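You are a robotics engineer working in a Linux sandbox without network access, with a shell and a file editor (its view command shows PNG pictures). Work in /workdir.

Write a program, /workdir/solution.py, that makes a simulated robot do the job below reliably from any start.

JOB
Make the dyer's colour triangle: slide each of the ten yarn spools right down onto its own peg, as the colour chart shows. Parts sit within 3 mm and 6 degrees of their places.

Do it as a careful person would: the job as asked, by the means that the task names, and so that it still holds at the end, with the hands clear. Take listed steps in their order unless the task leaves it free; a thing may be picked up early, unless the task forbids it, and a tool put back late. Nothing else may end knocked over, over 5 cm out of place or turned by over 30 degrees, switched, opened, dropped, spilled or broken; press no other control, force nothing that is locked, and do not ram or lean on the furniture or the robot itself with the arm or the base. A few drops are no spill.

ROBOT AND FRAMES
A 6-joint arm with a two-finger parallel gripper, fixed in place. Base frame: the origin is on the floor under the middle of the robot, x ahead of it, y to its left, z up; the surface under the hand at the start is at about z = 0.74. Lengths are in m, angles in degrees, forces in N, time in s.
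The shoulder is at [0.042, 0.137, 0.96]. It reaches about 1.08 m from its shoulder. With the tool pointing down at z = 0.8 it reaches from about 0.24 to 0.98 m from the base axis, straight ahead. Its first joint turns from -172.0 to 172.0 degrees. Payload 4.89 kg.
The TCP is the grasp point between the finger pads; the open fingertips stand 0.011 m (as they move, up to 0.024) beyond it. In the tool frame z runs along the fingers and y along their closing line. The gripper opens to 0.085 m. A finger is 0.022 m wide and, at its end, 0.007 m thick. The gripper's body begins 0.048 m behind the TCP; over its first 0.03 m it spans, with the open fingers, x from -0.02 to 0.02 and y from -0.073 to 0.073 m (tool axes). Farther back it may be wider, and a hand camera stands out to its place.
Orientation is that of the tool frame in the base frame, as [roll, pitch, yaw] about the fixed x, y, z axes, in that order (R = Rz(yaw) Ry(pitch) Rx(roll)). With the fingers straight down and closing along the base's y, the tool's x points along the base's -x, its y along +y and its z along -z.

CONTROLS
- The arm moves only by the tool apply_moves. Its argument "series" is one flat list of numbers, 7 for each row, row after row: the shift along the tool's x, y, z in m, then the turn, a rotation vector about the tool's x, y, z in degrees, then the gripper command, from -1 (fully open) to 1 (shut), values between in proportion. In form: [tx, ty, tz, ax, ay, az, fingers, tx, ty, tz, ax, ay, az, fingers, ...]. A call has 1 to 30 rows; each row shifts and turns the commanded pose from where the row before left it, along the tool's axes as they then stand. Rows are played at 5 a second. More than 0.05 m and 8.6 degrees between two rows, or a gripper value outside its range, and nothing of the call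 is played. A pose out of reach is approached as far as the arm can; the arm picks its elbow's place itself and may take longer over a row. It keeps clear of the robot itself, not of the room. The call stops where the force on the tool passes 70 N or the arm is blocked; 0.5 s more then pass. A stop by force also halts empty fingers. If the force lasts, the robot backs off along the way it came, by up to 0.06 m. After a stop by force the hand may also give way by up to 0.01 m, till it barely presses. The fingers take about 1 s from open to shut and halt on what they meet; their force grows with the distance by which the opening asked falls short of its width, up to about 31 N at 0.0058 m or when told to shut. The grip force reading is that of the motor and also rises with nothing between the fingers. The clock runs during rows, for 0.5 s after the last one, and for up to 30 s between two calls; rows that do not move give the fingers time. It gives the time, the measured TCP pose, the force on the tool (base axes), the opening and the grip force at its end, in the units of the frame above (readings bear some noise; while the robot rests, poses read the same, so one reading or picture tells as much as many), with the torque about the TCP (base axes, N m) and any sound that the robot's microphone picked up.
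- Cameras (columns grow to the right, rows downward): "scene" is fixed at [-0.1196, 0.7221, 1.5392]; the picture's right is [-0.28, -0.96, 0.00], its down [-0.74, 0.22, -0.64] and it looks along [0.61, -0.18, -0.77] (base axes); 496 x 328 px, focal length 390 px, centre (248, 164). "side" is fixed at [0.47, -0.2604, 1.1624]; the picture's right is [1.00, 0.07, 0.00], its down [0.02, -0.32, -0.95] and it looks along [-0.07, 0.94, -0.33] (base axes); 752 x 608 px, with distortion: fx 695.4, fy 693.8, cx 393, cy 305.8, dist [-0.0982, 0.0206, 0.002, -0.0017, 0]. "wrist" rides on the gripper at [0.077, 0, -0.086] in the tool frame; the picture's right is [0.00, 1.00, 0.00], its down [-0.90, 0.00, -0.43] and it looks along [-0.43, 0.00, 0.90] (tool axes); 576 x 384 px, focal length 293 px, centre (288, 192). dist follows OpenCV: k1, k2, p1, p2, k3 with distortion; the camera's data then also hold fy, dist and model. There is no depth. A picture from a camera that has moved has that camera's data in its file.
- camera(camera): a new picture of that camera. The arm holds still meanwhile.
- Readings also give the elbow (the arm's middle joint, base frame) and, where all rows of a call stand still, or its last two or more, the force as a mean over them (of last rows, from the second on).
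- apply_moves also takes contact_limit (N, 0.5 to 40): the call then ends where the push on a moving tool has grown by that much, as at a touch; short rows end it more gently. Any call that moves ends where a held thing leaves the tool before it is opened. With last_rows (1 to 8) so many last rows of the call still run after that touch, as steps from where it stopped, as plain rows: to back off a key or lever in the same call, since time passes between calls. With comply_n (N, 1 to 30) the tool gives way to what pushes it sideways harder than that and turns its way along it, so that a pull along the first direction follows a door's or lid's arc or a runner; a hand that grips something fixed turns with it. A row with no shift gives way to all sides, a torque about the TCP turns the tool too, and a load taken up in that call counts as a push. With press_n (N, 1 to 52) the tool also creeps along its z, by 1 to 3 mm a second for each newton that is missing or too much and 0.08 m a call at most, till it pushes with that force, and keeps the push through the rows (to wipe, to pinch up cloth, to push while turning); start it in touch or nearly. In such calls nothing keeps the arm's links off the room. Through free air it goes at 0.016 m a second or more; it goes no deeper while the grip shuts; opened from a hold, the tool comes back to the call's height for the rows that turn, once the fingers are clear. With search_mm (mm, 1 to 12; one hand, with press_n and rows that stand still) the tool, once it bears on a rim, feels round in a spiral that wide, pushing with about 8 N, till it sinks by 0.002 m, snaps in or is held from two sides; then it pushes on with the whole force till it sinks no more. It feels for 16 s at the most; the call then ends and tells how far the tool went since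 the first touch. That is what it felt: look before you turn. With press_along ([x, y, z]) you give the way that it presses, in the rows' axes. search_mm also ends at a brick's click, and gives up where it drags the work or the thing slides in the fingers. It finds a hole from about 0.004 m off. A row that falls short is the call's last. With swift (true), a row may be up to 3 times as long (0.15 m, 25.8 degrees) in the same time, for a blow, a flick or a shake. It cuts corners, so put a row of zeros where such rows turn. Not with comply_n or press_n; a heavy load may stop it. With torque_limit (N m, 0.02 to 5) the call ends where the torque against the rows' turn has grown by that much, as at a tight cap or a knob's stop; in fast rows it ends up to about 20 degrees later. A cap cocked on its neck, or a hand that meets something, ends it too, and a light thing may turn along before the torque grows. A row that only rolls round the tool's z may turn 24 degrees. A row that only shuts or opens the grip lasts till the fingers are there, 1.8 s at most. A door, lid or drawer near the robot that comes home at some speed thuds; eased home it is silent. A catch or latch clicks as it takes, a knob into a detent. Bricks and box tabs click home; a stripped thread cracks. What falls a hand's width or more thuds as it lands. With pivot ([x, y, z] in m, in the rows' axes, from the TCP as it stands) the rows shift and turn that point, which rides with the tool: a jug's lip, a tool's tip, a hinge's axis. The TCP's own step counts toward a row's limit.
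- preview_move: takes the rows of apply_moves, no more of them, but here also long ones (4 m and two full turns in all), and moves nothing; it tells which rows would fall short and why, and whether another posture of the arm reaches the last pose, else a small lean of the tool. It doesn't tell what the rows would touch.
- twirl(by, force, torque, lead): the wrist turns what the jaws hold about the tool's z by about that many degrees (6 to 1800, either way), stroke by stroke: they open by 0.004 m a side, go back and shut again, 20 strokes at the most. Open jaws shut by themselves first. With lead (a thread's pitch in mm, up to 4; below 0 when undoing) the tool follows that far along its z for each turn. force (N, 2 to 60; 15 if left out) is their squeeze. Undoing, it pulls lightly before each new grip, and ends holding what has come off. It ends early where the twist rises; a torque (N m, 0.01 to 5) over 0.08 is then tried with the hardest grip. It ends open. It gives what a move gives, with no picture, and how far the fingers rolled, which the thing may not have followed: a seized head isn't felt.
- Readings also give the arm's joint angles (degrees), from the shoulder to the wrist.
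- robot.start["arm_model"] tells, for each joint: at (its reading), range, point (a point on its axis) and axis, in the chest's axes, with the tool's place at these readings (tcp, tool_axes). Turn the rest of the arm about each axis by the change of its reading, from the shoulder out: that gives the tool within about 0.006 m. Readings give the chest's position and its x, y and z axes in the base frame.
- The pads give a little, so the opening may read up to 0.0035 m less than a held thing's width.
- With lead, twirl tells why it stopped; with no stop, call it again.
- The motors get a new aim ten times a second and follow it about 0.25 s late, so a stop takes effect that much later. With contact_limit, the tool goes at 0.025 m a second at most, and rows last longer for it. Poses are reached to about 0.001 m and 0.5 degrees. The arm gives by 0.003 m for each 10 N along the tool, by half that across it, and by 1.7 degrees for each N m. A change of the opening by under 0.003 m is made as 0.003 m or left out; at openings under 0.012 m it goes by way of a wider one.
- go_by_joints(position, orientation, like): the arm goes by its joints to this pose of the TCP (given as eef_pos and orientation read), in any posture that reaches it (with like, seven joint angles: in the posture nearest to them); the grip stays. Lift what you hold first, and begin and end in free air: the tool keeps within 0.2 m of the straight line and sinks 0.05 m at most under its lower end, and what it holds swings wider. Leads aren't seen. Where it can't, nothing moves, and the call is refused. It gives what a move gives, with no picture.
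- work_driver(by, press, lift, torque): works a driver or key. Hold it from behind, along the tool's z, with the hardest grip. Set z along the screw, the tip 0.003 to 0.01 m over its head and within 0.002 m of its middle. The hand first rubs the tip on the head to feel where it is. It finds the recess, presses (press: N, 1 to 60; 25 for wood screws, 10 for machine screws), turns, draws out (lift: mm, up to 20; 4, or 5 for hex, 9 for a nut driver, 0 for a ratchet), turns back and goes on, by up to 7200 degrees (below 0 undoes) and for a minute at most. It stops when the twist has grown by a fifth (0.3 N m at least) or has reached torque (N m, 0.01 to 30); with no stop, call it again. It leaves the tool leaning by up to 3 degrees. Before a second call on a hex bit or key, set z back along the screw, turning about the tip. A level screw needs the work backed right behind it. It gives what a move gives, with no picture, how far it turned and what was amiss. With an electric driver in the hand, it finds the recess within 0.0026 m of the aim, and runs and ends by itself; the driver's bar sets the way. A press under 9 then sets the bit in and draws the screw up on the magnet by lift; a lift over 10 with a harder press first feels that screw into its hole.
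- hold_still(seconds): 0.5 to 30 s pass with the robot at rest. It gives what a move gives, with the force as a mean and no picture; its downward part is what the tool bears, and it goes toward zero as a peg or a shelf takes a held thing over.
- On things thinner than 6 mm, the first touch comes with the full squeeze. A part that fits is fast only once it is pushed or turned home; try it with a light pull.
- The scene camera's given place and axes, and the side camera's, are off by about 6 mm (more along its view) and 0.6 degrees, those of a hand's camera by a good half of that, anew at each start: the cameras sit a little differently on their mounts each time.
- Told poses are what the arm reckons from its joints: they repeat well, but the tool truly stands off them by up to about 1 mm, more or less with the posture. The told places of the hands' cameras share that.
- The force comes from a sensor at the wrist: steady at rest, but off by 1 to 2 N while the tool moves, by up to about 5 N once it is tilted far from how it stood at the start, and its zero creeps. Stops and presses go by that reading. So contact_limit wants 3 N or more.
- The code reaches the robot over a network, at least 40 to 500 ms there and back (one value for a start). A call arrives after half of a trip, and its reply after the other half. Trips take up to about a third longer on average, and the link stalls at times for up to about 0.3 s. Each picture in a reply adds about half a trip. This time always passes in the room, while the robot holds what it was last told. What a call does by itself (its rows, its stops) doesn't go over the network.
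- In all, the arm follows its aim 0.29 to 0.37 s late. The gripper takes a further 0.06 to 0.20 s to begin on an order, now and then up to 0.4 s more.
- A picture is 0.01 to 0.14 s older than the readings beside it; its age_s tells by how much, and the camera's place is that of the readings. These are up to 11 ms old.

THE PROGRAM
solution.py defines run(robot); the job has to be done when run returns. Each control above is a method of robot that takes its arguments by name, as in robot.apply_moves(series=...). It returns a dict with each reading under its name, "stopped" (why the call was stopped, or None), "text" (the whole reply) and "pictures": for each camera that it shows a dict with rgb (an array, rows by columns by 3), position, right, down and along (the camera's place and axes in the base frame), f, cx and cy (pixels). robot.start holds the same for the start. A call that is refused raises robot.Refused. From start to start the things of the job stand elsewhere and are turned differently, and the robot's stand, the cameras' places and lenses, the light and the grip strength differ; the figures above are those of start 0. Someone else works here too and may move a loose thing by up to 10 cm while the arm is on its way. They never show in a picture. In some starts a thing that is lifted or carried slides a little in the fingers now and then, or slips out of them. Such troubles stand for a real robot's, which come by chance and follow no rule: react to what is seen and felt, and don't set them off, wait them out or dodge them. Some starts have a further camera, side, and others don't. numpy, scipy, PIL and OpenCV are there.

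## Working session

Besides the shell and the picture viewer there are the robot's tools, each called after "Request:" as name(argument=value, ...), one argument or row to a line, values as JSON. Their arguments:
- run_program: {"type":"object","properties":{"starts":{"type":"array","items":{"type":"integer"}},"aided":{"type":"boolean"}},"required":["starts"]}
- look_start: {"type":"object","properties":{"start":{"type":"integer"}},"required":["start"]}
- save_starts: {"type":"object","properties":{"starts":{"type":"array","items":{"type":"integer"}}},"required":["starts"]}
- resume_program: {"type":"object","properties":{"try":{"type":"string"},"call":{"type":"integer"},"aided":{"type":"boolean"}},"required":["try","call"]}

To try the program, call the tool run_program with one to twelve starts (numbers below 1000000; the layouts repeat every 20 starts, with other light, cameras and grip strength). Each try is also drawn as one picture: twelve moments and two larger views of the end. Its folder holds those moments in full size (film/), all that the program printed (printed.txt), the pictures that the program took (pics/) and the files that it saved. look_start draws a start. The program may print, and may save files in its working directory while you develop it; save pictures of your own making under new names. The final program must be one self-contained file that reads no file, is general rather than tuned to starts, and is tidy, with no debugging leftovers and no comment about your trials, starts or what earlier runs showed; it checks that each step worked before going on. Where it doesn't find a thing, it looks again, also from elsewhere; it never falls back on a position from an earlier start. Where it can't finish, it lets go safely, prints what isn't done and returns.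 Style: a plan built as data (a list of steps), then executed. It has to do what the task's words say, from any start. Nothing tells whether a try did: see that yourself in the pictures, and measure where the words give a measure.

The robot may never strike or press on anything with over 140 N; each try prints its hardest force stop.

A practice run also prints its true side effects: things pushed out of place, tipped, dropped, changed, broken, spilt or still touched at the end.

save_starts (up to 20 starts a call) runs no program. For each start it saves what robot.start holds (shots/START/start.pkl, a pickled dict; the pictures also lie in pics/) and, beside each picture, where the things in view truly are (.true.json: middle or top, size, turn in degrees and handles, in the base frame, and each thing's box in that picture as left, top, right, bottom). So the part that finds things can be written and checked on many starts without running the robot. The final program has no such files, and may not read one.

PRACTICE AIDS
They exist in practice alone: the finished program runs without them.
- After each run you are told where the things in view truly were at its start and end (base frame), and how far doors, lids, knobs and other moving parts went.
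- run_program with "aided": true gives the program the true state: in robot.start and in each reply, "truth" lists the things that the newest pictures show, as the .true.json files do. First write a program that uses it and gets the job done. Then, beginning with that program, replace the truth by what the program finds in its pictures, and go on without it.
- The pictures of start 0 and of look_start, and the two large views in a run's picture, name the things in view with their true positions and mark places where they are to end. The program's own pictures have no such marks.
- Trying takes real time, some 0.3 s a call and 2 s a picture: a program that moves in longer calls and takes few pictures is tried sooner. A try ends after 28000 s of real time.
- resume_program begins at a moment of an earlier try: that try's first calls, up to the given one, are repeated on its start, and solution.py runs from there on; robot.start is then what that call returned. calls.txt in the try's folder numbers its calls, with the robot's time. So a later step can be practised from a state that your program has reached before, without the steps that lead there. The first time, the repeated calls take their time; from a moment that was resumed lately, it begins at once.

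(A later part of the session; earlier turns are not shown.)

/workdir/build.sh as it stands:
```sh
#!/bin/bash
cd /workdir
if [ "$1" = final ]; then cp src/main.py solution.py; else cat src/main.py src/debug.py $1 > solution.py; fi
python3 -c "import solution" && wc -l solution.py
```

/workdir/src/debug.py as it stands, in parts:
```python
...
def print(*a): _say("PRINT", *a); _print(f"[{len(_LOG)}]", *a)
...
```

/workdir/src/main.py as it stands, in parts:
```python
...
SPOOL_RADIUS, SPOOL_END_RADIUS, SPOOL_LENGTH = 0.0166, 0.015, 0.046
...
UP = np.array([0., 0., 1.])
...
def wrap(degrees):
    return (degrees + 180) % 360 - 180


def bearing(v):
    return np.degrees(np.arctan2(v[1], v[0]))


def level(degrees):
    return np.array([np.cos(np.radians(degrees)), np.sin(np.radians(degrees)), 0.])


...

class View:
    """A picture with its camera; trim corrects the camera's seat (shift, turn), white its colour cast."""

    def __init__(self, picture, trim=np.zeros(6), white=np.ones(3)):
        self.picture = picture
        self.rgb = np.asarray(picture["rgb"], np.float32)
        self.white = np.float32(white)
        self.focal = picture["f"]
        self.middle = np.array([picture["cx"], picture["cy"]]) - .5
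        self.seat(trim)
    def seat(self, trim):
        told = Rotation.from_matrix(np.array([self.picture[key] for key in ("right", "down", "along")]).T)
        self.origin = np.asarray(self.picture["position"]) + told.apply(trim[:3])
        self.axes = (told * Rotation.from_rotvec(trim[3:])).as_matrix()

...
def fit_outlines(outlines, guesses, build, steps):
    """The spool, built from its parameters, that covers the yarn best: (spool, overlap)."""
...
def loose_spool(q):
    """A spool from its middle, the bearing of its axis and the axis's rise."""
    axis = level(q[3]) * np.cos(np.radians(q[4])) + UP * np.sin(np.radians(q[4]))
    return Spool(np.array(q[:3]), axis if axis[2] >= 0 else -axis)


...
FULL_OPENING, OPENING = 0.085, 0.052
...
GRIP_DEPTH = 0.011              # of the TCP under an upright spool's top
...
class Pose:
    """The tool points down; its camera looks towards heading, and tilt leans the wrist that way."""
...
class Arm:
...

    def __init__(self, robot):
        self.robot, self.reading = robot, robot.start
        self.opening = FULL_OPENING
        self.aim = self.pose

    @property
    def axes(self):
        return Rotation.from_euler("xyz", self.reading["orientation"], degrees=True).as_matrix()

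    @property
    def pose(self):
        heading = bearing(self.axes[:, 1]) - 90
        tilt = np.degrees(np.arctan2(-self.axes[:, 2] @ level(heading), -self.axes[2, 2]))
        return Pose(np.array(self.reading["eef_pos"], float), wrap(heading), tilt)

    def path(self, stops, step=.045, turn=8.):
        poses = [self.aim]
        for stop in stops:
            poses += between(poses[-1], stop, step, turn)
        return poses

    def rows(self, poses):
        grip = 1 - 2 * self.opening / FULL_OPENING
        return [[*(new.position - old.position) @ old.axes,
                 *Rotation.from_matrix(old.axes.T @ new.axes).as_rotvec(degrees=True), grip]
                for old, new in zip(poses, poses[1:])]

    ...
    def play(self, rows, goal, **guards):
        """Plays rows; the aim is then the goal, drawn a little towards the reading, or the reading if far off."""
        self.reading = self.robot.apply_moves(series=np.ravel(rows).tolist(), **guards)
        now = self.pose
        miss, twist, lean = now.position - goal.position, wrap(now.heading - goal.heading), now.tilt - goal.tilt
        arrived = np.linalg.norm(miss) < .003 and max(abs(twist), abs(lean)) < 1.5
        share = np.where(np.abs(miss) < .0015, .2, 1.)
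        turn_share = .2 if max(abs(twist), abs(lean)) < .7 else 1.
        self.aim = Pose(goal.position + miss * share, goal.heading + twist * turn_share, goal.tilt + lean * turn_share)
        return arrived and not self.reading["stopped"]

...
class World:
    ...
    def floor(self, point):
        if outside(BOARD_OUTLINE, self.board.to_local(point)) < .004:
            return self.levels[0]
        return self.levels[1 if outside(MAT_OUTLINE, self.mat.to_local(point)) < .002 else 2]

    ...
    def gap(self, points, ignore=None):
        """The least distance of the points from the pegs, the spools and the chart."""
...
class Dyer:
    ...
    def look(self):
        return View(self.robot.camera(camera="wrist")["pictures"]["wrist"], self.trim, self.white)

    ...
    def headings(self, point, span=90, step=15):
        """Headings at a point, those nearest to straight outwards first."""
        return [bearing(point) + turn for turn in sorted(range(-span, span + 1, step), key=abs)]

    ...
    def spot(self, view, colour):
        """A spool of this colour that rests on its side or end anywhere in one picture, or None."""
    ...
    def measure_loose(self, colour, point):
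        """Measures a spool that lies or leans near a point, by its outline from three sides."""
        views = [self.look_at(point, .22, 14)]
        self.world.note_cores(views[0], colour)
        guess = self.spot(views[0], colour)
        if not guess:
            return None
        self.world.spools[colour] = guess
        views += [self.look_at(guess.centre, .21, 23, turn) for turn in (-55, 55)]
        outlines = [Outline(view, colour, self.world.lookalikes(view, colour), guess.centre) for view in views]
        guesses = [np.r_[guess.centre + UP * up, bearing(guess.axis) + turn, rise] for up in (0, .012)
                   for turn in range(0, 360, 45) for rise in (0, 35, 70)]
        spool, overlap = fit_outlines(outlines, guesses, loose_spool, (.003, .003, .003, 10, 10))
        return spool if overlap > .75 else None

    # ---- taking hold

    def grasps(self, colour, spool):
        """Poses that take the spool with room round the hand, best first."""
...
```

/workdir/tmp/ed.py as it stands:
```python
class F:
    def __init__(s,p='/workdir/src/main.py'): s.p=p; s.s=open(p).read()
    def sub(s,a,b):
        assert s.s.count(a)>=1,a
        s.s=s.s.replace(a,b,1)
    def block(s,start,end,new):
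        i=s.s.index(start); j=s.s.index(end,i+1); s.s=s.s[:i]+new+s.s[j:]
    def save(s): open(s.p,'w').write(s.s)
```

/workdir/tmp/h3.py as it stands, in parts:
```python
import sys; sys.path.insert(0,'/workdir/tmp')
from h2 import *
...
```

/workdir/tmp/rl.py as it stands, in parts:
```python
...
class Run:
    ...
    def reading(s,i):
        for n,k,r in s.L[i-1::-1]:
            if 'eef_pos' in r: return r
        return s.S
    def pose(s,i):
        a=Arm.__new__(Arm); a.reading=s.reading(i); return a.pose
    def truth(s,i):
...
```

View /workdir/runs/008_start3/film.png

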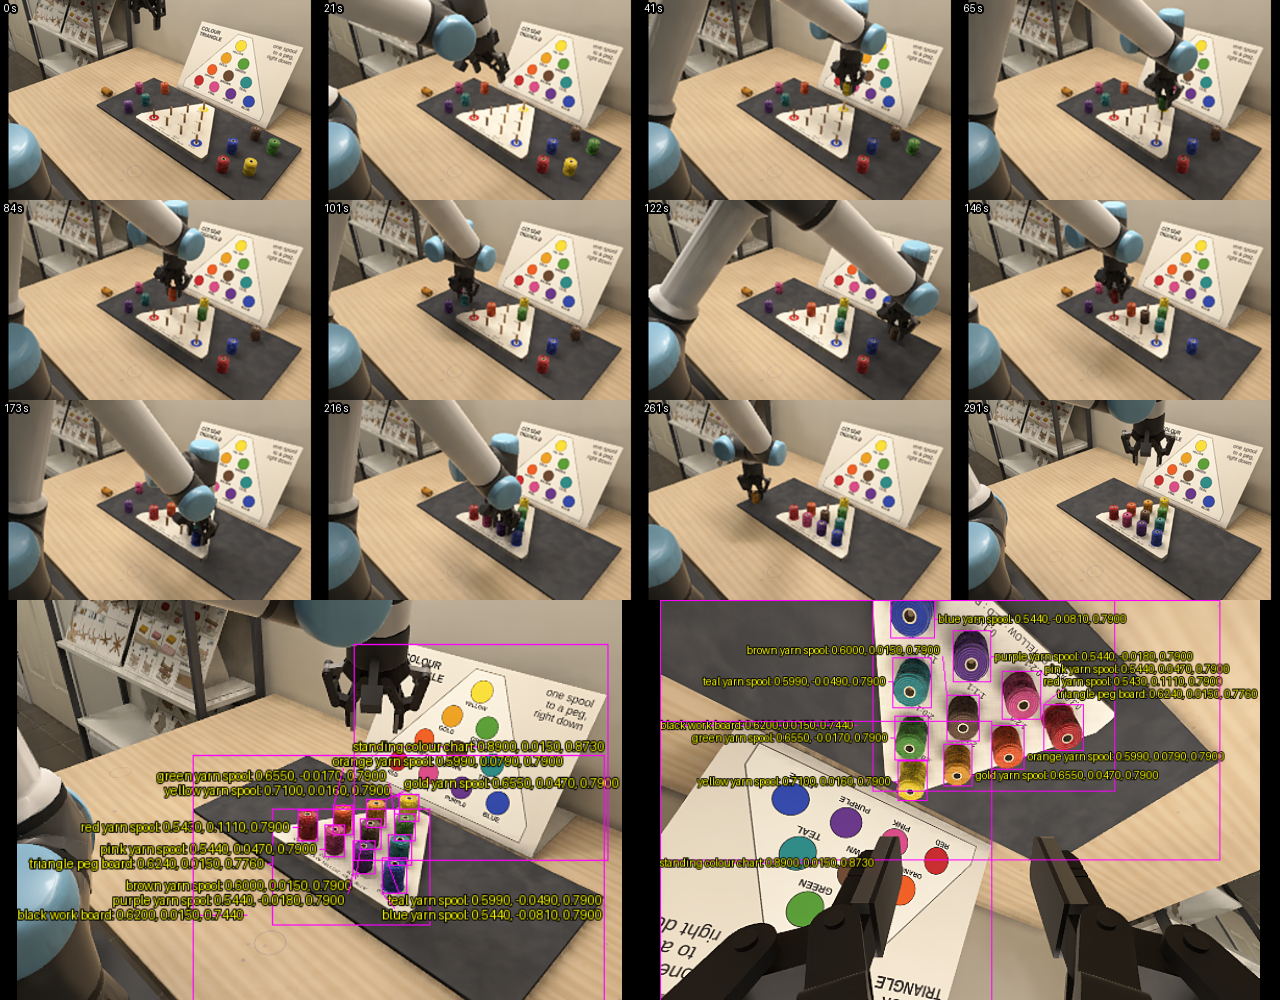

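```bash
cd /workdir; awk -F'[][]' '$2>=160' runs/008_start3/log.txt | cut -c1-200; python3 - <<'E'
import sys; sys.path.insert(0,'tmp')
from ed import F
f=F()
f.sub('''            options = [(Pose(spool.top - UP * GRIP_DEPTH, heading), abs(heading - bearing(spool.centre)) / 90)
                       for heading in self.headings(spool.centre, 150)]
''','''            options = [(Pose(spool.top - UP * GRIP_DEPTH, heading, tilt), abs(heading - bearing(spool.centre)) / 90 - tilt / 4)
                       for tilt in (0, -10, -20, -32) for heading in self.headings(spool.centre, 45 if tilt else 150)]
''')
f.sub('''        for grasp, opening in self.grasps(colour, spool)[:8]:
            self.arm.opening = opening
''','''        tried = Counter()
        for grasp, opening in self.grasps(colour, spool):
            tried[grasp.tilt] += 1
            if tried[grasp.tilt] > 4:
                continue
            self.arm.opening = opening
''')
f.sub("from dataclasses","from collections import Counter\nfrom dataclasses")
f.sub('''        spots = [spot for spot in spots if world.gap(spot[None]) > .05
''','''        spots = [spot for spot in spots if world.gap(spot[None]) > .05 and np.linalg.norm(spot[:2]) < .86
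''')
f.save()
E
./build.sh
```

```text
[165] fit_outlines (1, ([542.0, 394.2, 755.8], [0.0, 1.0, 0.0]), 0.85)
[171] fit_outlines (3, ([541.2, 395.5, 750.3], [-0.0, 1.0, 0.05]), 0.88)
[174] overlap 0.87
[174] approach ('gold', (([541.2, 395.5, 750.3], [-0.0, 1.0, 0.05]), 54, 50), 'true', ([0.541, 0.394, 0.756], 90, 179.0))
[177] overlap 0.89
[178] take ('gold', ([-8.3, -0.0, 12.5], -37.2), 0.0341, 241.7)
[183] set_down ([520.6, 308.0, 841.5], -37)
[186] fit_gripped (([3.9, 0.3, 96.1], -0.5), True, True)
[186] overlap 0.93
[186] stands True
[186] approach ('gold', (([527.2, 312.3, 771.2], [0.0, 0.0, 1.0]), 0, 0), 'true', ([0.527, 0.312, 0.772], 0, 157.0))
[189] overlap 0.95
[190] take ('gold', ([-0.4, 0.0, 11.8], 0.3), 0.0341, 260.5)
[193] fit_gripped (([-0.4, 0.6, 11.2], -0.2), True, True)
[193] measure_held (True, ([-0.4, 0.6, 11.2], -0.2), 'true', ([-0.6, -0.2, 10.2], 0))
[193] fit_board ([599.1, 15.9, 766.1], (269.96), 1.0)
[195] fit_gripped (([0.1, 0.3, 11.8], -0.4), True, True)
[195] unmoved False
[199] fit_gripped (([-0.2, 0.4, 11.4], -0.3), True, True)
[199] measure_held (True, ([-0.2, 0.4, 11.4], -0.3), 'true', ([-0.6, -0.9, 11.1], 1))
[199] fit_board ([599.1, 16.0, 766.0], (269.95), 1.0)
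[201] fit_gripped (([-0.0, 0.6, 11.9], -0.2), True, True)
[201] unmoved True
[202] slide_down ('gold', True, 'foot', [0.4, 0.0, 0.5], [0.1, 0.4, 1.8], '')
[208] fit_board ([598.9, 15.8, 766.0], (269.97), 1.0)
[208] find_chart (8.2, [788.9, 15.8, 739.0], 270)
[208] survey []
[211] fit_board ([598.8, 16.0, 766.0], (269.93), 1.0)
[214] fit_board ([599.0, 15.7, 766.0], (269.92), 1.0)
[214] inspect ([], {'yel': 1.1, 'gre': 1.0, 'ora': 0.5, 'tea': 0.2, 'bro': 1.0, 'red': 0.6, 'blu': 0.3, 'pin': 0.9, 'pur': 0.8, 'gol': 1.1})
[215] PRINT All ten spools sit on their pegs.
1373 solution.py
```

```bash
cd /workdir; python3 - <<'E'
import sys; sys.path.insert(0,'tmp')
from ed import F
f=F()
f.sub('''        told = Rotation.from_matrix(np.array([self.picture[key] for key in ("right", "down", "along")]).T)
''','''        told = camera_turn(self.picture)
''')
f.sub('''class View:
''','''def camera_turn(picture):
    return Rotation.from_matrix(np.array([picture[key] for key in ("right", "down", "along")]).T)


class View:
''')
f.block('''    def __init__(self, robot):
        self.robot, self.reading = robot, robot.start''',"    def path(",'''    def __init__(self, robot):
        self.robot, self.opening = robot, FULL_OPENING
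        self.read(robot.start)
        self.aim = self.pose
        picture = robot.start["pictures"]["wrist"]
        to_camera = camera_turn(picture).inv()
        self.mount_turn, self.mount_shift = to_camera * self.turn, to_camera.apply(self.position - picture["position"])

    def read(self, reading):
        self.reading, self.position = reading, np.array(reading["eef_pos"], float)
        self.turn = Rotation.from_euler("xyz", reading["orientation"], degrees=True)

    def picture(self):
        """A wrist picture; its camera's place also tells where the tool has settled."""
        picture = self.robot.camera(camera="wrist")["pictures"]["wrist"]
        turn = camera_turn(picture)
        self.turn, self.position = turn * self.mount_turn, picture["position"] + turn.apply(self.mount_shift)
        return picture

    @property
    def pose(self):
        _, across, along = self.turn.as_matrix().T
        heading = bearing(across) - 90
        return Pose(self.position, wrap(heading), np.degrees(np.arctan2(-along @ level(heading), -along[2])))

''')
f.sub("        self.reading = self.robot.apply_moves(series=np.ravel(rows).tolist(), **guards)\n","        self.read(self.robot.apply_moves(series=np.ravel(rows).tolist(), **guards))\n")
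f.sub('''View(self.robot.camera(camera="wrist")["pictures"]["wrist"], self.trim''','''View(self.arm.picture(), self.trim''')
f.sub('''        return spool if overlap > .75 else None

    # ---- taking hold''','''        z = self.world.floor(spool.centre) + SPOOL_RADIUS
        flat, flat_overlap = fit_outlines(outlines, [np.r_[spool.centre[:2], bearing(spool.axis)]],
                                          lambda q: loose_spool([*q[:2], z, q[2], 0]), (.002, .002, 5))
        return None if overlap < .75 else flat if flat_overlap > overlap - .04 else spool

    # ---- taking hold''')
f.save()
f=F('tmp/rl.py')
f.sub("a.reading=s.reading(i)","a.read(s.reading(i))")
f.save()
E
./build.sh; cat > tmp/ck.py <<'E'
"""summary of runs: python3 tmp/ck.py 009"""
import sys,glob,re
for d in sorted(glob.glob(f'/workdir/runs/{sys.argv[1]}_*'),key=lambda d:int(d.split('start')[-1])):
    try: L=open(d+'/log.txt').read().splitlines()
    except Exception: print(d,'no log'); continue
    print('==',d.split('/')[-1], 'takes',sum('] take' in l for l in L),'previews short',sum('] preview' in l for l in L))
    for l in L:
        if any(w in l for w in ('PRINT','BAD','FEEL','STOP','SOUND','unmoved False','stands False','set_down','fit_trim','logerr','Error','measure_held (False')) or ('] survey' in l and '[]' not in l): print('   ',l[:190])
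E
```

```text
1390 solution.py
```

Request:
run_program(
  starts=[20,1,2,4,5,10,13,19],
  aided=true,
)

```text
start 20: the program ran to its end; ended at 286 s after 205 calls; force stops 0; side effects: none; picture: runs/009_start20/film.png
truly, at the start (base frame, m): triangle peg board middle [0.501, 0.593, 0.776], turned -45.0 degrees; yellow yarn spool middle [0.665, 0.346, 0.772], turned -3.0 degrees; gold yarn spool middle [0.231, 0.764, 0.772], turned 96.0 degrees; green yarn spool middle [0.703, 0.475, 0.772], turned 65.0 degrees; orange yarn spool middle [0.388, 0.859, 0.772], turned -85.0 degrees; brown yarn spool middle [0.686, 0.537, 0.772], turned 108.0 degrees; teal yarn spool middle [0.352, 0.713, 0.772], turned 133.0 degrees; red yarn spool middle [0.577, 0.383, 0.772], turned 123.0 degrees; pink yarn spool middle [0.336, 0.831, 0.772], turned -114.0 degrees; purple yarn spool middle [0.279, 0.668, 0.772], turned 135.0 degrees; blue yarn spool middle [0.626, 0.449, 0.772], turned -149.0 degrees
truly, at the end (base frame, m): triangle peg board middle [0.501, 0.593, 0.776], turned -45.0 degrees; yellow yarn spool middle [0.562, 0.654, 0.79], turned 18.0 degrees; gold yarn spool middle [0.501, 0.638, 0.79], turned 97.0 degrees; green yarn spool middle [0.546, 0.592, 0.79], turned 79.0 degrees; orange yarn spool middle [0.438, 0.62, 0.79], turned -95.0 degrees; brown yarn spool middle [0.484, 0.576, 0.79], turned 120.0 degrees; teal yarn spool middle [0.529, 0.53, 0.79], turned 115.0 degrees; red yarn spool middle [0.376, 0.604, 0.79], turned 147.0 degrees; pink yarn spool middle [0.422, 0.559, 0.79], turned -129.0 degrees; purple yarn spool middle [0.467, 0.514, 0.79], turned 116.0 degrees; blue yarn spool middle [0.513, 0.469, 0.79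], turned -141.0 degrees; black work board middle [0.499, 0.59, 0.744], turned -45.0 degrees; standing colour chart middle [0.689, 0.782, 0.873], turned -45.0 degrees
[44] place gold: the gold spool was not between the fingers
[205] All ten spools sit on their pegs.

start 1: the program ran to its end; ended at 239 s after 194 calls; force stops 0; side effects: none; picture: runs/009_start1/film.png
truly, at the start (base frame, m): triangle peg board middle [0.43, 0.522, 0.776], turned -45.0 degrees; yellow yarn spool middle [0.587, 0.308, 0.772], turned 10.0 degrees; gold yarn spool middle [0.192, 0.664, 0.772], turned 149.0 degrees; green yarn spool middle [0.678, 0.37, 0.772], turned -65.0 degrees; orange yarn spool middle [0.375, 0.707, 0.772], turned -77.0 degrees; brown yarn spool middle [0.622, 0.45, 0.772], turned 174.0 degrees; teal yarn spool middle [0.283, 0.665, 0.772], turned -151.0 degrees; red yarn spool middle [0.506, 0.301, 0.772], turned -40.0 degrees; pink yarn spool middle [0.291, 0.78, 0.772], turned -106.0 degrees; purple yarn spool middle [0.209, 0.598, 0.772], turned 135.0 degrees; blue yarn spool middle [0.548, 0.373, 0.772], turned -48.0 degrees
truly, at the end (base frame, m): triangle peg board middle [0.423, 0.522, 0.776], turned -44.0 degrees; yellow yarn spool middle [0.483, 0.584, 0.79], turned 33.0 degrees; gold yarn spool middle [0.42, 0.566, 0.79], turned 127.0 degrees; green yarn spool middle [0.467, 0.522, 0.79], turned -45.0 degrees; orange yarn spool middle [0.36, 0.548, 0.79], turned -83.0 degrees; brown yarn spool middle [0.406, 0.505, 0.79], turned -164.0 degrees; teal yarn spool middle [0.453, 0.46, 0.79], turned -171.0 degrees; red yarn spool middle [0.299, 0.53, 0.79], turned -11.0 degrees; pink yarn spool middle [0.345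, 0.486, 0.79], turned -120.0 degrees; purple yarn spool middle [0.391, 0.442, 0.79], turned 113.0 degrees; blue yarn spool middle [0.438, 0.398, 0.79], turned -39.0 degrees; black work board middle [0.428, 0.52, 0.744], turned -45.0 degrees; standing colour chart middle [0.619, 0.71, 0.873], turned -45.0 degrees
[50] place gold: the arm did not arrive (out of reach)
[194] All ten spools sit on their pegs.

start 2: the program ran to its end; ended at 255 s after 189 calls; force stops 0; side effects: none; picture: runs/009_start2/film.png
truly, at the start (base frame, m): triangle peg board middle [0.623, 0.007, 0.776], turned -90.0 degrees; yellow yarn spool middle [0.588, -0.324, 0.772], turned -41.0 degrees; gold yarn spool middle [0.48, 0.379, 0.763], turned -25.0 degrees; green yarn spool middle [0.675, -0.278, 0.772], turned 26.0 degrees; orange yarn spool middle [0.707, 0.228, 0.772], turned 155.0 degrees; brown yarn spool middle [0.703, -0.202, 0.772], turned -126.0 degrees; teal yarn spool middle [0.619, 0.212, 0.772], turned 164.0 degrees; red yarn spool middle [0.52, -0.203, 0.772], turned -85.0 degrees; pink yarn spool middle [0.699, 0.292, 0.772], turned -163.0 degrees; purple yarn spool middle [0.519, 0.217, 0.772], turned 90.0 degrees; blue yarn spool middle [0.62, -0.198, 0.772], turned -11.0 degrees; black work board middle [0.62, 0.007, 0.744], turned -90.0 degrees; standing colour chart middle [0.896, 0.01, 0.873], turned -90.0 degrees
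truly, at the end (base frame, m): triangle peg board middle [0.623, 0.007, 0.776], turned -90.0 degrees; yellow yarn spool middle [0.71, 0.007, 0.79], turned -11.0 degrees; gold yarn spool middle [0.654, 0.039, 0.79], turned -60.0 degrees; green yarn spool middle [0.655, -0.026, 0.79], turned 46.0 degrees; orange yarn spool middle [0.599, 0.07, 0.79], turned 129.0 degrees; brown yarn spool middle [0.599, 0.007, 0.79], turned -108.0 degrees; teal yarn spool middle [0.599, -0.058, 0.79], turned 139.0 degrees; red yarn spool middle [0.544, 0.102, 0.79], turned -54.0 degrees; pink yarn spool middle [0.544, 0.039, 0.79], turned -169.0 degrees; purple yarn spool middle [0.543, -0.026, 0.79], turned 65.0 degrees; blue yarn spool middle [0.544, -0.089, 0.79], turned -3.0 degrees; black work board middle [0.62, 0.007, 0.744], turned -90.0 degrees; standing colour chart middle [0.896, 0.01, 0.873], turned -90.0 degrees
[189] All ten spools sit on their pegs.

start 4: the program ran to its end; ended at 216 s after 188 calls; force stops 0; side effects: none; picture: runs/009_start4/film.png
truly, at the start (base frame, m): triangle peg board middle [0.489, 0.443, 0.776], turned -124.0 degrees; yellow yarn spool middle [0.665, 0.205, 0.772], turned -3.0 degrees; gold yarn spool middle [0.231, 0.598, 0.772], turned 85.0 degrees; green yarn spool middle [0.704, 0.269, 0.772], turned -116.0 degrees; orange yarn spool middle [0.415, 0.692, 0.772], turned 78.0 degrees; brown yarn spool middle [0.757, 0.387, 0.772], turned 20.0 degrees; teal yarn spool middle [0.354, 0.594, 0.772], turned -151.0 degrees; red yarn spool middle [0.576, 0.23, 0.772], turned -40.0 degrees; pink yarn spool middle [0.354, 0.726, 0.772], turned -15.0 degrees; purple yarn spool middle [0.279, 0.527, 0.772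], turned 135.0 degrees; blue yarn spool middle [0.626, 0.284, 0.772], turned 147.0 degrees; black work board middle [0.499, 0.449, 0.744], turned -45.0 degrees
truly, at the end (base frame, m): triangle peg board middle [0.489, 0.443, 0.776], turned -124.0 degrees; yellow yarn spool middle [0.56, 0.394, 0.79], turned 15.0 degrees; gold yarn spool middle [0.533, 0.452, 0.79], turned 57.0 degrees; green yarn spool middle [0.496, 0.399, 0.79], turned -98.0 degrees; orange yarn spool middle [0.504, 0.509, 0.79], turned 64.0 degrees; brown yarn spool middle [0.469, 0.456, 0.79], turned 37.0 degrees; teal yarn spool middle [0.433, 0.403, 0.79], turned -167.0 degrees; red yarn spool middle [0.477, 0.567, 0.79], turned -12.0 degrees; pink yarn spool middle [0.441, 0.514, 0.79], turned -29.0 degrees; purple yarn spool middle [0.405, 0.461, 0.79], turned 121.0 degrees; blue yarn spool middle [0.369, 0.408, 0.79], turned 171.0 degrees; black work board middle [0.499, 0.449, 0.744], turned -45.0 degrees; standing colour chart middle [0.687, 0.648, 0.873], turned -44.0 degrees
[188] All ten spools sit on their pegs.

start 5: the program ran to its end; ended at 223 s after 191 calls; force stops 0; side effects: none; picture: runs/009_start5/film.png
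truly, at the start (base frame, m): triangle peg board middle [0.623, 0.215, 0.776], turned -90.0 degrees; yellow yarn spool middle [0.589, -0.109, 0.772], turned 69.0 degrees; gold yarn spool middle [0.565, 0.505, 0.772], turned 127.0 degrees; green yarn spool middle [0.661, -0.067, 0.772], turned 105.0 degrees; orange yarn spool middle [0.715, 0.385, 0.772], turned -122.0 degrees; brown yarn spool middle [0.717, 0.009, 0.772], turned 94.0 degrees; teal yarn spool middle [0.62, 0.42, 0.772], turned 164.0 degrees; red yarn spool middle [0.539, 0.023, 0.772], turned -68.0 degrees; pink yarn spool middle [0.705, 0.481, 0.772], turned -79.0 degrees; purple yarn spool middle [0.531, 0.414, 0.772], turned -91.0 degrees; blue yarn spool middle [0.62, 0.01, 0.772], turned -11.0 degrees; blue tie-dyed t-shirt middle [0.622, -0.354, 0.772], its own corners (two of the hem, then the upper outer ends) [[0.701, -0.349, 0.741], [0.629, -0.358, 0.741], [0.573, -0.256, 0.741], [0.677, -0.431, 0.741]], the middle of its top edge [0.538, -0.332, 0.745], 20% lying open
truly, at the end (base frame, m): triangle peg board middle [0.624, 0.215, 0.776], turned -90.0 degrees; yellow yarn spool middle [0.711, 0.215, 0.79], turned 93.0 degrees; gold yarn spool middle [0.655, 0.248, 0.79], turned 106.0 degrees; green yarn spool middle [0.655, 0.183, 0.79], turned 127.0 degrees; orange yarn spool middle [0.6, 0.279, 0.79], turned -125.0 degrees; brown yarn spool middle [0.599, 0.215, 0.79], turned 113.0 degrees; teal yarn spool middle [0.6, 0.151, 0.79], turned 144.0 degrees; red yarn spool middle [0.544, 0.311, 0.79], turned -44.0 degrees; pink yarn spool middle [0.544, 0.247, 0.79], turned -89.0 degrees; purple yarn spool middle [0.544, 0.184, 0.79], turned -111.0 degrees; blue yarn spool middle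 [0.544, 0.119, 0.79], turned 4.0 degrees; black work board middle [0.62, 0.215, 0.744], turned -90.0 degrees; standing colour chart middle [0.89, 0.215, 0.873], turned -90.0 degrees
[191] All ten spools sit on their pegs.

start 10: the program ran to its end; ended at 265 s after 204 calls; force stops 0; side effects: none; picture: runs/009_start10/film.png
truly, at the start (base frame, m): triangle peg board middle [0.623, 0.015, 0.776], turned -90.0 degrees; yellow yarn spool middle [0.575, -0.277, 0.772], turned -67.0 degrees; gold yarn spool middle [0.516, 0.433, 0.763], turned 51.0 degrees; green yarn spool middle [0.675, -0.27, 0.772], turned 26.0 degrees; orange yarn spool middle [0.704, 0.228, 0.772], turned 56.0 degrees; brown yarn spool middle [0.715, -0.155, 0.772], turned 63.0 degrees; teal yarn spool middle [0.62, 0.22, 0.772], turned 164.0 degrees; red yarn spool middle [0.523, -0.178, 0.772], turned 111.0 degrees; pink yarn spool middle [0.675, 0.3, 0.772], turned -159.0 degrees; purple yarn spool middle [0.52, 0.225, 0.772], turned 90.0 degrees; blue yarn spool middle [0.649, -0.186, 0.772], turned 71.0 degrees; black work board middle [0.62, 0.015, 0.744], turned -90.0 degrees; standing colour chart middle [0.89, 0.015, 0.873], turned -90.0 degrees
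truly, at the end (base frame, m): triangle peg board middle [0.62, 0.019, 0.776], turned -90.0 degrees; yellow yarn spool middle [0.706, 0.019, 0.79], turned -40.0 degrees; gold yarn spool middle [0.652, 0.051, 0.79], turned 15.0 degrees; green yarn spool middle [0.652, -0.013, 0.79], turned 46.0 degrees; orange yarn spool middle [0.596, 0.082, 0.79], turned 45.0 degrees; brown yarn spool middle [0.596, 0.02, 0.79], turned 76.0 degrees; teal yarn spool middle [0.597, -0.045, 0.79], turned 140.0 degrees; red yarn spool middle [0.541, 0.115, 0.79], turned 142.0 degrees; pink yarn spool middle [0.541, 0.051, 0.79], turned -177.0 degrees; purple yarn spool middle [0.541, -0.013, 0.79], turned 66.0 degrees; blue yarn spool middle [0.541, -0.077, 0.79], turned 79.0 degrees; black work board middle [0.62, 0.015, 0.744], turned -90.0 degrees; standing colour chart middle [0.89, 0.015, 0.873], turned -90.0 degrees
[99] place brown: the arm did not arrive (out of reach)
[204] All ten spools sit on their pegs.

start 13: the program ran to its end; ended at 242 s after 215 calls; force stops 0; side effects: none; picture: runs/009_start13/film.png
truly, at the start (base frame, m): triangle peg board middle [0.624, 0.215, 0.776], turned -90.0 degrees; yellow yarn spool middle [0.586, -0.119, 0.772], turned -144.0 degrees; gold yarn spool middle [0.565, 0.594, 0.756], turned 178.0 degrees; green yarn spool middle [0.675, -0.07, 0.772], turned 26.0 degrees; orange yarn spool middle [0.715, 0.385, 0.772], turned -122.0 degrees; brown yarn spool middle [0.715, -0.011, 0.772], turned -155.0 degrees; teal yarn spool middle [0.614, 0.44, 0.772], turned -165.0 degrees; red yarn spool middle [0.54, 0.021, 0.772], turned 71.0 degrees; pink yarn spool middle [0.702, 0.506, 0.772], turned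 180.0 degrees; purple yarn spool middle [0.52, 0.425, 0.772], turned 90.0 degrees; blue yarn spool middle [0.62, 0.01, 0.772], turned -11.0 degrees; black work board middle [0.62, 0.215, 0.744], turned -90.0 degrees; standing colour chart middle [0.89, 0.215, 0.873], turned -90.0 degrees
truly, at the end (base frame, m): triangle peg board middle [0.624, 0.215, 0.776], turned -90.0 degrees; yellow yarn spool middle [0.711, 0.216, 0.79], turned -116.0 degrees; gold yarn spool middle [0.656, 0.247, 0.79], turned 123.0 degrees; green yarn spool middle [0.656, 0.183, 0.79], turned 48.0 degrees; orange yarn spool middle [0.6, 0.28, 0.79], turned -125.0 degrees; brown yarn spool middle [0.6, 0.215, 0.79], turned -134.0 degrees; teal yarn spool middle [0.6, 0.152, 0.79], turned 174.0 degrees; red yarn spool middle [0.545, 0.311, 0.79], turned 98.0 degrees; pink yarn spool middle [0.545, 0.247, 0.79], turned 168.0 degrees; purple yarn spool middle [0.545, 0.183, 0.79], turned 69.0 degrees; blue yarn spool middle [0.545, 0.119, 0.79], turned 0.0 degrees; black work board middle [0.62, 0.215, 0.744], turned -90.0 degrees; standing colour chart middle [0.89, 0.215, 0.873], turned -90.0 degrees
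[215] All ten spools sit on their pegs.

start 19: the program ran to its end; ended at 240 s after 189 calls; force stops 0; side effects: none; picture: runs/009_start19/film.png
truly, at the start (base frame, m): triangle peg board middle [0.536, 0.558, 0.776], turned -45.0 degrees; yellow yarn spool middle [0.742, 0.31, 0.772], turned 140.0 degrees; gold yarn spool middle [0.29, 0.721, 0.772], turned 172.0 degrees; green yarn spool middle [0.75, 0.444, 0.772], turned -85.0 degrees; orange yarn spool middle [0.434, 0.817, 0.772], turned -79.0 degrees; brown yarn spool middle [0.721, 0.502, 0.772], turned 108.0 degrees; teal yarn spool middle [0.389, 0.7, 0.772], turned -151.0 degrees; red yarn spool middle [0.612, 0.336, 0.772], turned -40.0 degrees; pink yarn spool middle [0.371, 0.795, 0.772], turned -114.0 degrees; purple yarn spool middle [0.316, 0.651, 0.772], turned -19.0 degrees; blue yarn spool middle [0.668, 0.429, 0.772], turned 114.0 degrees; black work board middle [0.534, 0.555, 0.744], turned -45.0 degrees
truly, at the end (base frame, m): triangle peg board middle [0.536, 0.558, 0.776], turned -45.0 degrees; yellow yarn spool middle [0.598, 0.619, 0.79], turned 163.0 degrees; gold yarn spool middle [0.536, 0.602, 0.79], turned 153.0 degrees; green yarn spool middle [0.581, 0.556, 0.79], turned -87.0 degrees; orange yarn spool middle [0.474, 0.585, 0.79], turned -90.0 degrees; brown yarn spool middle [0.52, 0.54, 0.79], turned 119.0 degrees; teal yarn spool middle [0.565, 0.495, 0.79], turned -172.0 degrees; red yarn spool middle [0.412, 0.569, 0.79], turned -15.0 degrees; pink yarn spool middle [0.457, 0.523, 0.79], turned -132.0 degrees; purple yarn spool middle [0.502, 0.479, 0.79], turned -39.0 degrees; blue yarn spool middle [0.548, 0.433, 0.79],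 turned 119.0 degrees; black work board middle [0.534, 0.555, 0.744], turned -45.0 degrees; standing colour chart middle [0.725, 0.746, 0.873], turned -45.0 degrees
[189] All ten spools sit on their pegs.
```

```bash
cd /workdir; python3 tmp/ck.py 009; awk -F'[][]' '$2>=40 && $2<=60' runs/009_start1/log.txt | cut -c1-200;  python3 - <<'E'
import sys; sys.path.insert(0,'/workdir/tmp')
from rl import *
for d,a,b in (('runs/009_start1',46,52),('runs/009_start10',95,101)):
    R=Run(d)
    for i in range(a,b+1):
        n,k,r=R.L[i-1]
        print(i,n,{x:(np.round(np.reshape(y,(-1,7)),4).tolist() if x=='series' else y) for x,y in k.items()}, '\n    ', r['text'].replace('\n',' | ')[:420])
E
```

```text
== 009_start1 takes 10 previews short 0
    [15] fit_trim (5, [-3.0, -2.1, 5.0], [0.2, -0.05, -0.11], [413.0, 504.9, 766.1], (315.08), 0.5)
    [48] feel_in FEEL
    [50] PRINT place gold: the arm did not arrive (out of reach)
    [194] PRINT All ten spools sit on their pegs.
== 009_start2 takes 10 previews short 0
    [15] fit_trim (5, [1.8, 1.8, 8.2], [0.15, -0.28, -0.07], [598.9, 8.8, 766.0], (270.15), 0.4)
    [160] STOP stopped in row 5: it sank and bears again, or is held from two sides; the commanded pose is now the measured one [0.5433, 0.0392, 0.801] 0.0332
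    [160] feel_in FEEL
    [189] PRINT All ten spools sit on their pegs.
== 009_start4 takes 10 previews short 0
    [15] fit_trim (5, [3.0, 1.5, 7.6], [-0.53, 0.3, 0.54], [468.8, 456.6, 766.4], (235.82), 0.4)
    [188] PRINT All ten spools sit on their pegs.
== 009_start5 takes 10 previews short 0
    [15] fit_trim (5, [0.3, -0.6, 0.7], [0.01, -0.12, 0.04], [599.8, 215.1, 766.0], (270.04), 0.4)
    [191] PRINT All ten spools sit on their pegs.
== 009_start10 takes 10 previews short 0
    [15] fit_trim (5, [-3.0, -1.4, 2.3], [0.11, -0.16, -0.24], [600.2, 14.5, 765.7], (270.13), 0.5)
    [97] feel_in FEEL
    [99] PRINT place brown: the arm did not arrive (out of reach)
    [204] PRINT All ten spools sit on their pegs.
== 009_start13 takes 11 previews short 3
    [15] fit_trim (5, [1.4, 0.6, 2.1], [0.12, 0.07, -0.12], [599.7, 214.4, 766.9], (270.08), 0.4)
    [186] set_down ([570.0, 509.9, 839.9], 54)
    [215] PRINT All ten spools sit on their pegs.
== 009_start19 takes 10 previews short 1
    [16] fit_trim (5, [0.7, -0.1, 4.6], [-0.17, -0.35, -0.12], [519.8, 540.1, 766.4], (314.98), 0.5)
    [189] PRINT All ten spools sit on their pegs.
== 009_start20 takes 10 previews short 6
    [17] fit_trim (5, [2.3, -0.8, 3.5], [-0.05, -0.24, -0.36], [484.1, 575.0, 765.8], (314.88), 0.3)
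    [44] PRINT place gold: the gold spool was not between the fingers
    [205] PRINT All ten spools sit on their pegs.
[40] overlap 0.94
[41] take ('gold', ([-0.5, 0.0, 11.6], -0.1), 0.0329, 51.8)
[44] fit_gripped (([0.9, -0.1, 11.0], -0.3), True, True)
[44] measure_held (True, ([0.9, -0.1, 11.0], -0.3), 'true', ([0.1, -0.3, 10.2], 0))
[44] fit_board ([412.6, 504.8, 765.8], (315.1), 1.0)
[46] fit_gripped (([0.9, -0.1, 11.0], -0.3), True, True)
[46] unmoved True
[48] feel_in FEEL
[48] slide_down ('gold', True, 'foot', [-9.7, -0.8, 0.4], [0.0, -3.8, 8.2], '')
[50] PRINT place gold: the arm did not arrive (out of reach)
[53] fit_board ([405.7, 503.8, 765.8], (316.58), 0.85)
[53] find_chart (7.7, [545.7, 638.8, 738.8], 316)
[53] survey []
[56] approach ('gold', None, 'true', ([0.42, 0.566, 0.79], 0, 127.0))
[59] fit_gripped (([-0.6, 0.6, 95.8], -0.3), True, False)
[59] overlap 0.92
[59] stands True
[59] approach ('green', (([677.7, 370.0, 770.8], [0.0, 0.0, 1.0]), 0, 0), 'true', ([0.678, 0.37, 0.772], 0, -65.0))
46 camera {'camera': 'wrist'} 
     taken
47 apply_moves {'series': [[0.0002, -0.0, 0.0265, 0.0001, -0.0134, 0.0261, 1.0], [0.0002, -0.0, 0.0265, 0.0001, -0.0134, 0.0261, 1.0]], 'contact_limit': 6} 
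     clock: 57.4 | eef_pos: [0.4295, 0.5679, 0.8335] | orientation: [-179.6, 0.2, -126.9] | force: [0.1, 0.3, -0.2] | wrist_torque: [-0.05, 0.03, -0.02] | grip_width: 0.0329 | grip_force: 33.0 | joint angles: [45.7, 35.5, 0.0, 90.6, 126.3, 90.3, -7.5] | elbow: [0.2271, 0.181, 1.3058] | joints allow a turn about the tool's z of: [180.0, -160.0] | chest position: [-0.0002, 0.0, 0.9601] | chest axes: [[1.0, 0.0, 0.0], [0.0, 
48 apply_moves {'series': [[0.0, 0.0, 0.0, 0.0, 0.0, 0.0, 1.0], [0.0, 0.0, 0.0, 0.0, 0.0, 0.0, 1.0], [0.0, 0.0, 0.0, 0.0, 0.0, 0.0, 1.0], [0.0, 0.0, 0.0, 0.0, 0.0, 0.0, 1.0], [0.0, 0.0, 0.0, 0.0, 0.0, 0.0, 1.0]], 'press_n': 9, 'search_mm': 4, 'press_along': [0.005365814723918236, 4.336808689942018e-19, 0.9999856039125508]} 
     clock: 74.1 | eef_pos: [0.4199, 0.5666, 0.8001] | orientation: [-179.6, 0.2, -127.2] | force: [0.0, -3.8, 8.2] | mean force: [0.44, -0.35, 6.8] | wrist_torque: [-0.05, -0.04, -0.02] | grip_width: 0.0329 | grip_force: 32.6 | joint angles: [46.2, 37.6, 0.0, 92.9, 130.8, 90.4, -6.6] | elbow: [0.235, 0.192, 1.2968] | joints allow a turn about the tool's z of: [180.0, -160.0] | the tool went since the first touch: [-0.009
49 apply_moves {'series': [[0.0, 0.0, 0.0, 0.0, 0.0, 0.0, -0.2235]]} 
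     clock: 75.9 | eef_pos: [0.42, 0.5665, 0.8001] | orientation: [-179.7, 0.3, -127.2] | force: [0.0, -0.7, -0.1] | mean force: [0.18, -0.16, 0.2] | wrist_torque: [0.11, -0.02, -0.03] | grip_width: 0.0524 | grip_force: 0.0 | joint angles: [46.1, 37.6, 0.0, 93.0, 130.9, 90.3, -6.7] | elbow: [0.235, 0.192, 1.2968] | joints allow a turn about the tool's z of: [180.0, -160.0] | chest position: [-0.0002, 0.0, 0.9601] | chest 
50 apply_moves {'series': [[-0.0002, 0.0, -0.0315, 0.0, 0.0, 0.0, -0.2235], [-0.0002, 0.0, -0.0315, 0.0, 0.0, 0.0, -0.2235]]} 
     clock: 77.0 | eef_pos: [0.4195, 0.5676, 0.8596] | orientation: [-179.7, 0.3, -127.2] | force: [0.5, 0.3, -0.4] | wrist_torque: [-0.04, 0.08, -0.02] | grip_width: 0.0529 | grip_force: 0.0 | joint angles: [46.2, 32.8, 0.0, 90.7, 123.8, 90.3, -6.5] | elbow: [0.2142, 0.1711, 1.3168] | joints allow a turn about the tool's z of: [180.0, -160.0] | chest position: [-0.0002, 0.0, 0.9601] | chest axes: [[1.0, 0.0, 0.0], [0.0, 
51 preview_move {'series': [[-0.001, -0.0, -0.2062, 0.0, 0.0, 0.0, -0.2235], [0.089, -0.0307, -0.1016, 0.0054, 0.291, 2.1087, -0.2235]]} 
     every row is in reach
52 apply_moves {'series': [[-0.0002, -0.0, -0.0412, 0.0, 0.0, 0.0, -0.2235], [-0.0002, -0.0, -0.0412, 0.0, 0.0, 0.0, -0.2235], [-0.0002, -0.0, -0.0412, 0.0, 0.0, 0.0, -0.2235], [-0.0002, -0.0, -0.0412, 0.0, 0.0, 0.0, -0.2235], [-0.0002, -0.0, -0.0412, 0.0, 0.0, 0.0, -0.2235], [0.0223, -0.0077, -0.0254, 0.0023, 0.0728, 0.5272, -0.2235], [0.0222, -0.0079, -0.0254, 0.0017, 0.0728, 0.5272, -0.2235], [0.0222, -0.0081, -0.0254, 0.001, 0.0728, 0.5272, -0.2235], [0.0221, -0.0083, -0.0253, 0.0003, 0.0728, 0.5272, -0.2235]]} 
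     clock: 79.6 | eef_pos: [0.3888, 0.478, 1.1675] | orientation: [-180.0, 0.3, -129.2] | force: [0.0, 0.7, 0.6] | wrist_torque: [-0.12, 0.02, -0.03] | grip_width: 0.0529 | grip_force: 0.1 | joint angles: [42.1, 9.8, 0.0, 75.8, 85.9, 90.0, -8.7] | elbow: [0.1091, 0.054, 1.3789] | joints allow a turn about the tool's z of: [180.0, -160.0] | chest position: [-0.0003, -0.0001, 0.9601] | chest axes: [[1.0, 0.0, 0.0001], [0.0
95 camera {'camera': 'wrist'} 
     taken
96 apply_moves {'series': [[-0.0001, 0.0001, 0.0265, 0.0, 0.0273, -0.0078, 1.0], [-0.0001, 0.0001, 0.0265, 0.0, 0.0273, -0.0078, 1.0]], 'contact_limit': 6} 
     clock: 116.3 | eef_pos: [0.6015, 0.0147, 0.8346] | orientation: [-179.9, 0.0, -178.7] | force: [-0.8, 0.0, -0.1] | wrist_torque: [0.0, -0.11, -0.02] | grip_width: 0.0328 | grip_force: 38.4 | joint angles: [-12.7, 20.8, 0.0, 114.9, 135.8, 90.0, -14.1] | elbow: [0.2089, -0.0271, 1.3571] | joints allow a turn about the tool's z of: [190.0, -160.0] | chest position: [-0.0001, 0.0, 0.9601] | chest axes: [[1.0, 0.0, 0.0], 
97 apply_moves {'series': [[0.0, 0.0, 0.0, 0.0, 0.0, 0.0, 1.0], [0.0, 0.0, 0.0, 0.0, 0.0, 0.0, 1.0], [0.0, 0.0, 0.0, 0.0, 0.0, 0.0, 1.0], [0.0, 0.0, 0.0, 0.0, 0.0, 0.0, 1.0], [0.0, 0.0, 0.0, 0.0, 0.0, 0.0, 1.0]], 'press_n': 9, 'search_mm': 4, 'press_along': [-0.0038097961106614503, 0.0, 0.9999927427004633]} 
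     clock: 136.3 | eef_pos: [0.5965, 0.0194, 0.8008] | orientation: [-179.7, 0.3, -178.7] | force: [3.8, -9.1, 7.7] | mean force: [-0.51, -0.49, 6.12] | wrist_torque: [0.04, -0.02, 0.02] | grip_width: 0.0328 | grip_force: 38.8 | joint angles: [-12.2, 24.1, 0.0, 117.2, 141.6, 90.3, -13.6] | elbow: [0.231, -0.03, 1.3479] | joints allow a turn about the tool's z of: [180.0, -160.0] | the tool went since the first touch: [-0
98 apply_moves {'series': [[0.0, 0.0, 0.0, 0.0, 0.0, 0.0, -0.0353]]} 
     clock: 138.1 | eef_pos: [0.5966, 0.0193, 0.8008] | orientation: [-179.7, 0.2, -178.7] | force: [-0.3, -0.2, -0.2] | mean force: [-0.35, -0.64, -0.14] | wrist_torque: [0.04, -0.06, -0.01] | grip_width: 0.0444 | grip_force: 0.0 | joint angles: [-12.3, 24.1, 0.0, 117.1, 141.5, 90.2, -13.6] | elbow: [0.231, -0.03, 1.3479] | joints allow a turn about the tool's z of: [180.0, -160.0] | chest position: [-0.0001, 0.0, 0.9601
99 apply_moves {'series': [[0.0, 0.0, -0.0315, 0.0, 0.0, 0.0, -0.0353], [0.0, 0.0, -0.0315, 0.0, 0.0, 0.0, -0.0353]]} 
     clock: 139.2 | eef_pos: [0.5944, 0.0225, 0.86] | orientation: [179.9, 0.0, -179.1] | force: [-1.0, 0.2, -0.6] | wrist_torque: [-0.03, -0.13, -0.01] | grip_width: 0.0444 | grip_force: 0.2 | joint angles: [-12.2, 17.5, 0.0, 114.7, 132.2, 89.9, -13.0] | elbow: [0.186, -0.02, 1.3651] | joints allow a turn about the tool's z of: [180.0, -160.0] | chest position: [-0.0001, 0.0, 0.9601] | chest axes: [[1.0, 0.0, 0.0], [0.0,
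100 preview_move {'series': [[0.0001, 0.0, -0.2059, 0.0, 0.0, 0.0, -0.2235], [0.0297, -0.0084, -0.1012, 0.0, -0.0414, -0.1117, -0.2235]]} 
     every row is in reach
101 apply_moves {'series': [[0.0, 0.0, -0.0412, 0.0, 0.0, 0.0, -0.2235], [0.0, 0.0, -0.0412, 0.0, 0.0, 0.0, -0.2235], [0.0, 0.0, -0.0412, 0.0, 0.0, 0.0, -0.2235], [0.0, 0.0, -0.0412, 0.0, 0.0, 0.0, -0.2235], [0.0, 0.0, -0.0412, 0.0, 0.0, 0.0, -0.2235], [0.0099, -0.0028, -0.0337, 0.0, -0.0138, -0.0372, -0.2235], [0.0099, -0.0028, -0.0337, 0.0, -0.0138, -0.0372, -0.2235], [0.0099, -0.0028, -0.0337, 0.0, -0.0138, -0.0372, -0.2235]]} 
     clock: 141.7 | eef_pos: [0.5656, 0.014, 1.1674] | orientation: [-179.8, 0.0, -178.6] | force: [-0.8, -0.3, -1.0] | wrist_torque: [0.04, -0.12, -0.01] | grip_width: 0.0524 | grip_force: 0.0 | joint angles: [-13.7, -0.5, 0.0, 86.9, 86.4, 90.2, -15.0] | elbow: [0.058, 0.008, 1.3851] | joints allow a turn about the tool's z of: [190.0, -160.0] | chest position: [-0.0001, 0.0, 0.9601] | chest axes: [[1.0, 0.0, 0.0], [0.0,
```

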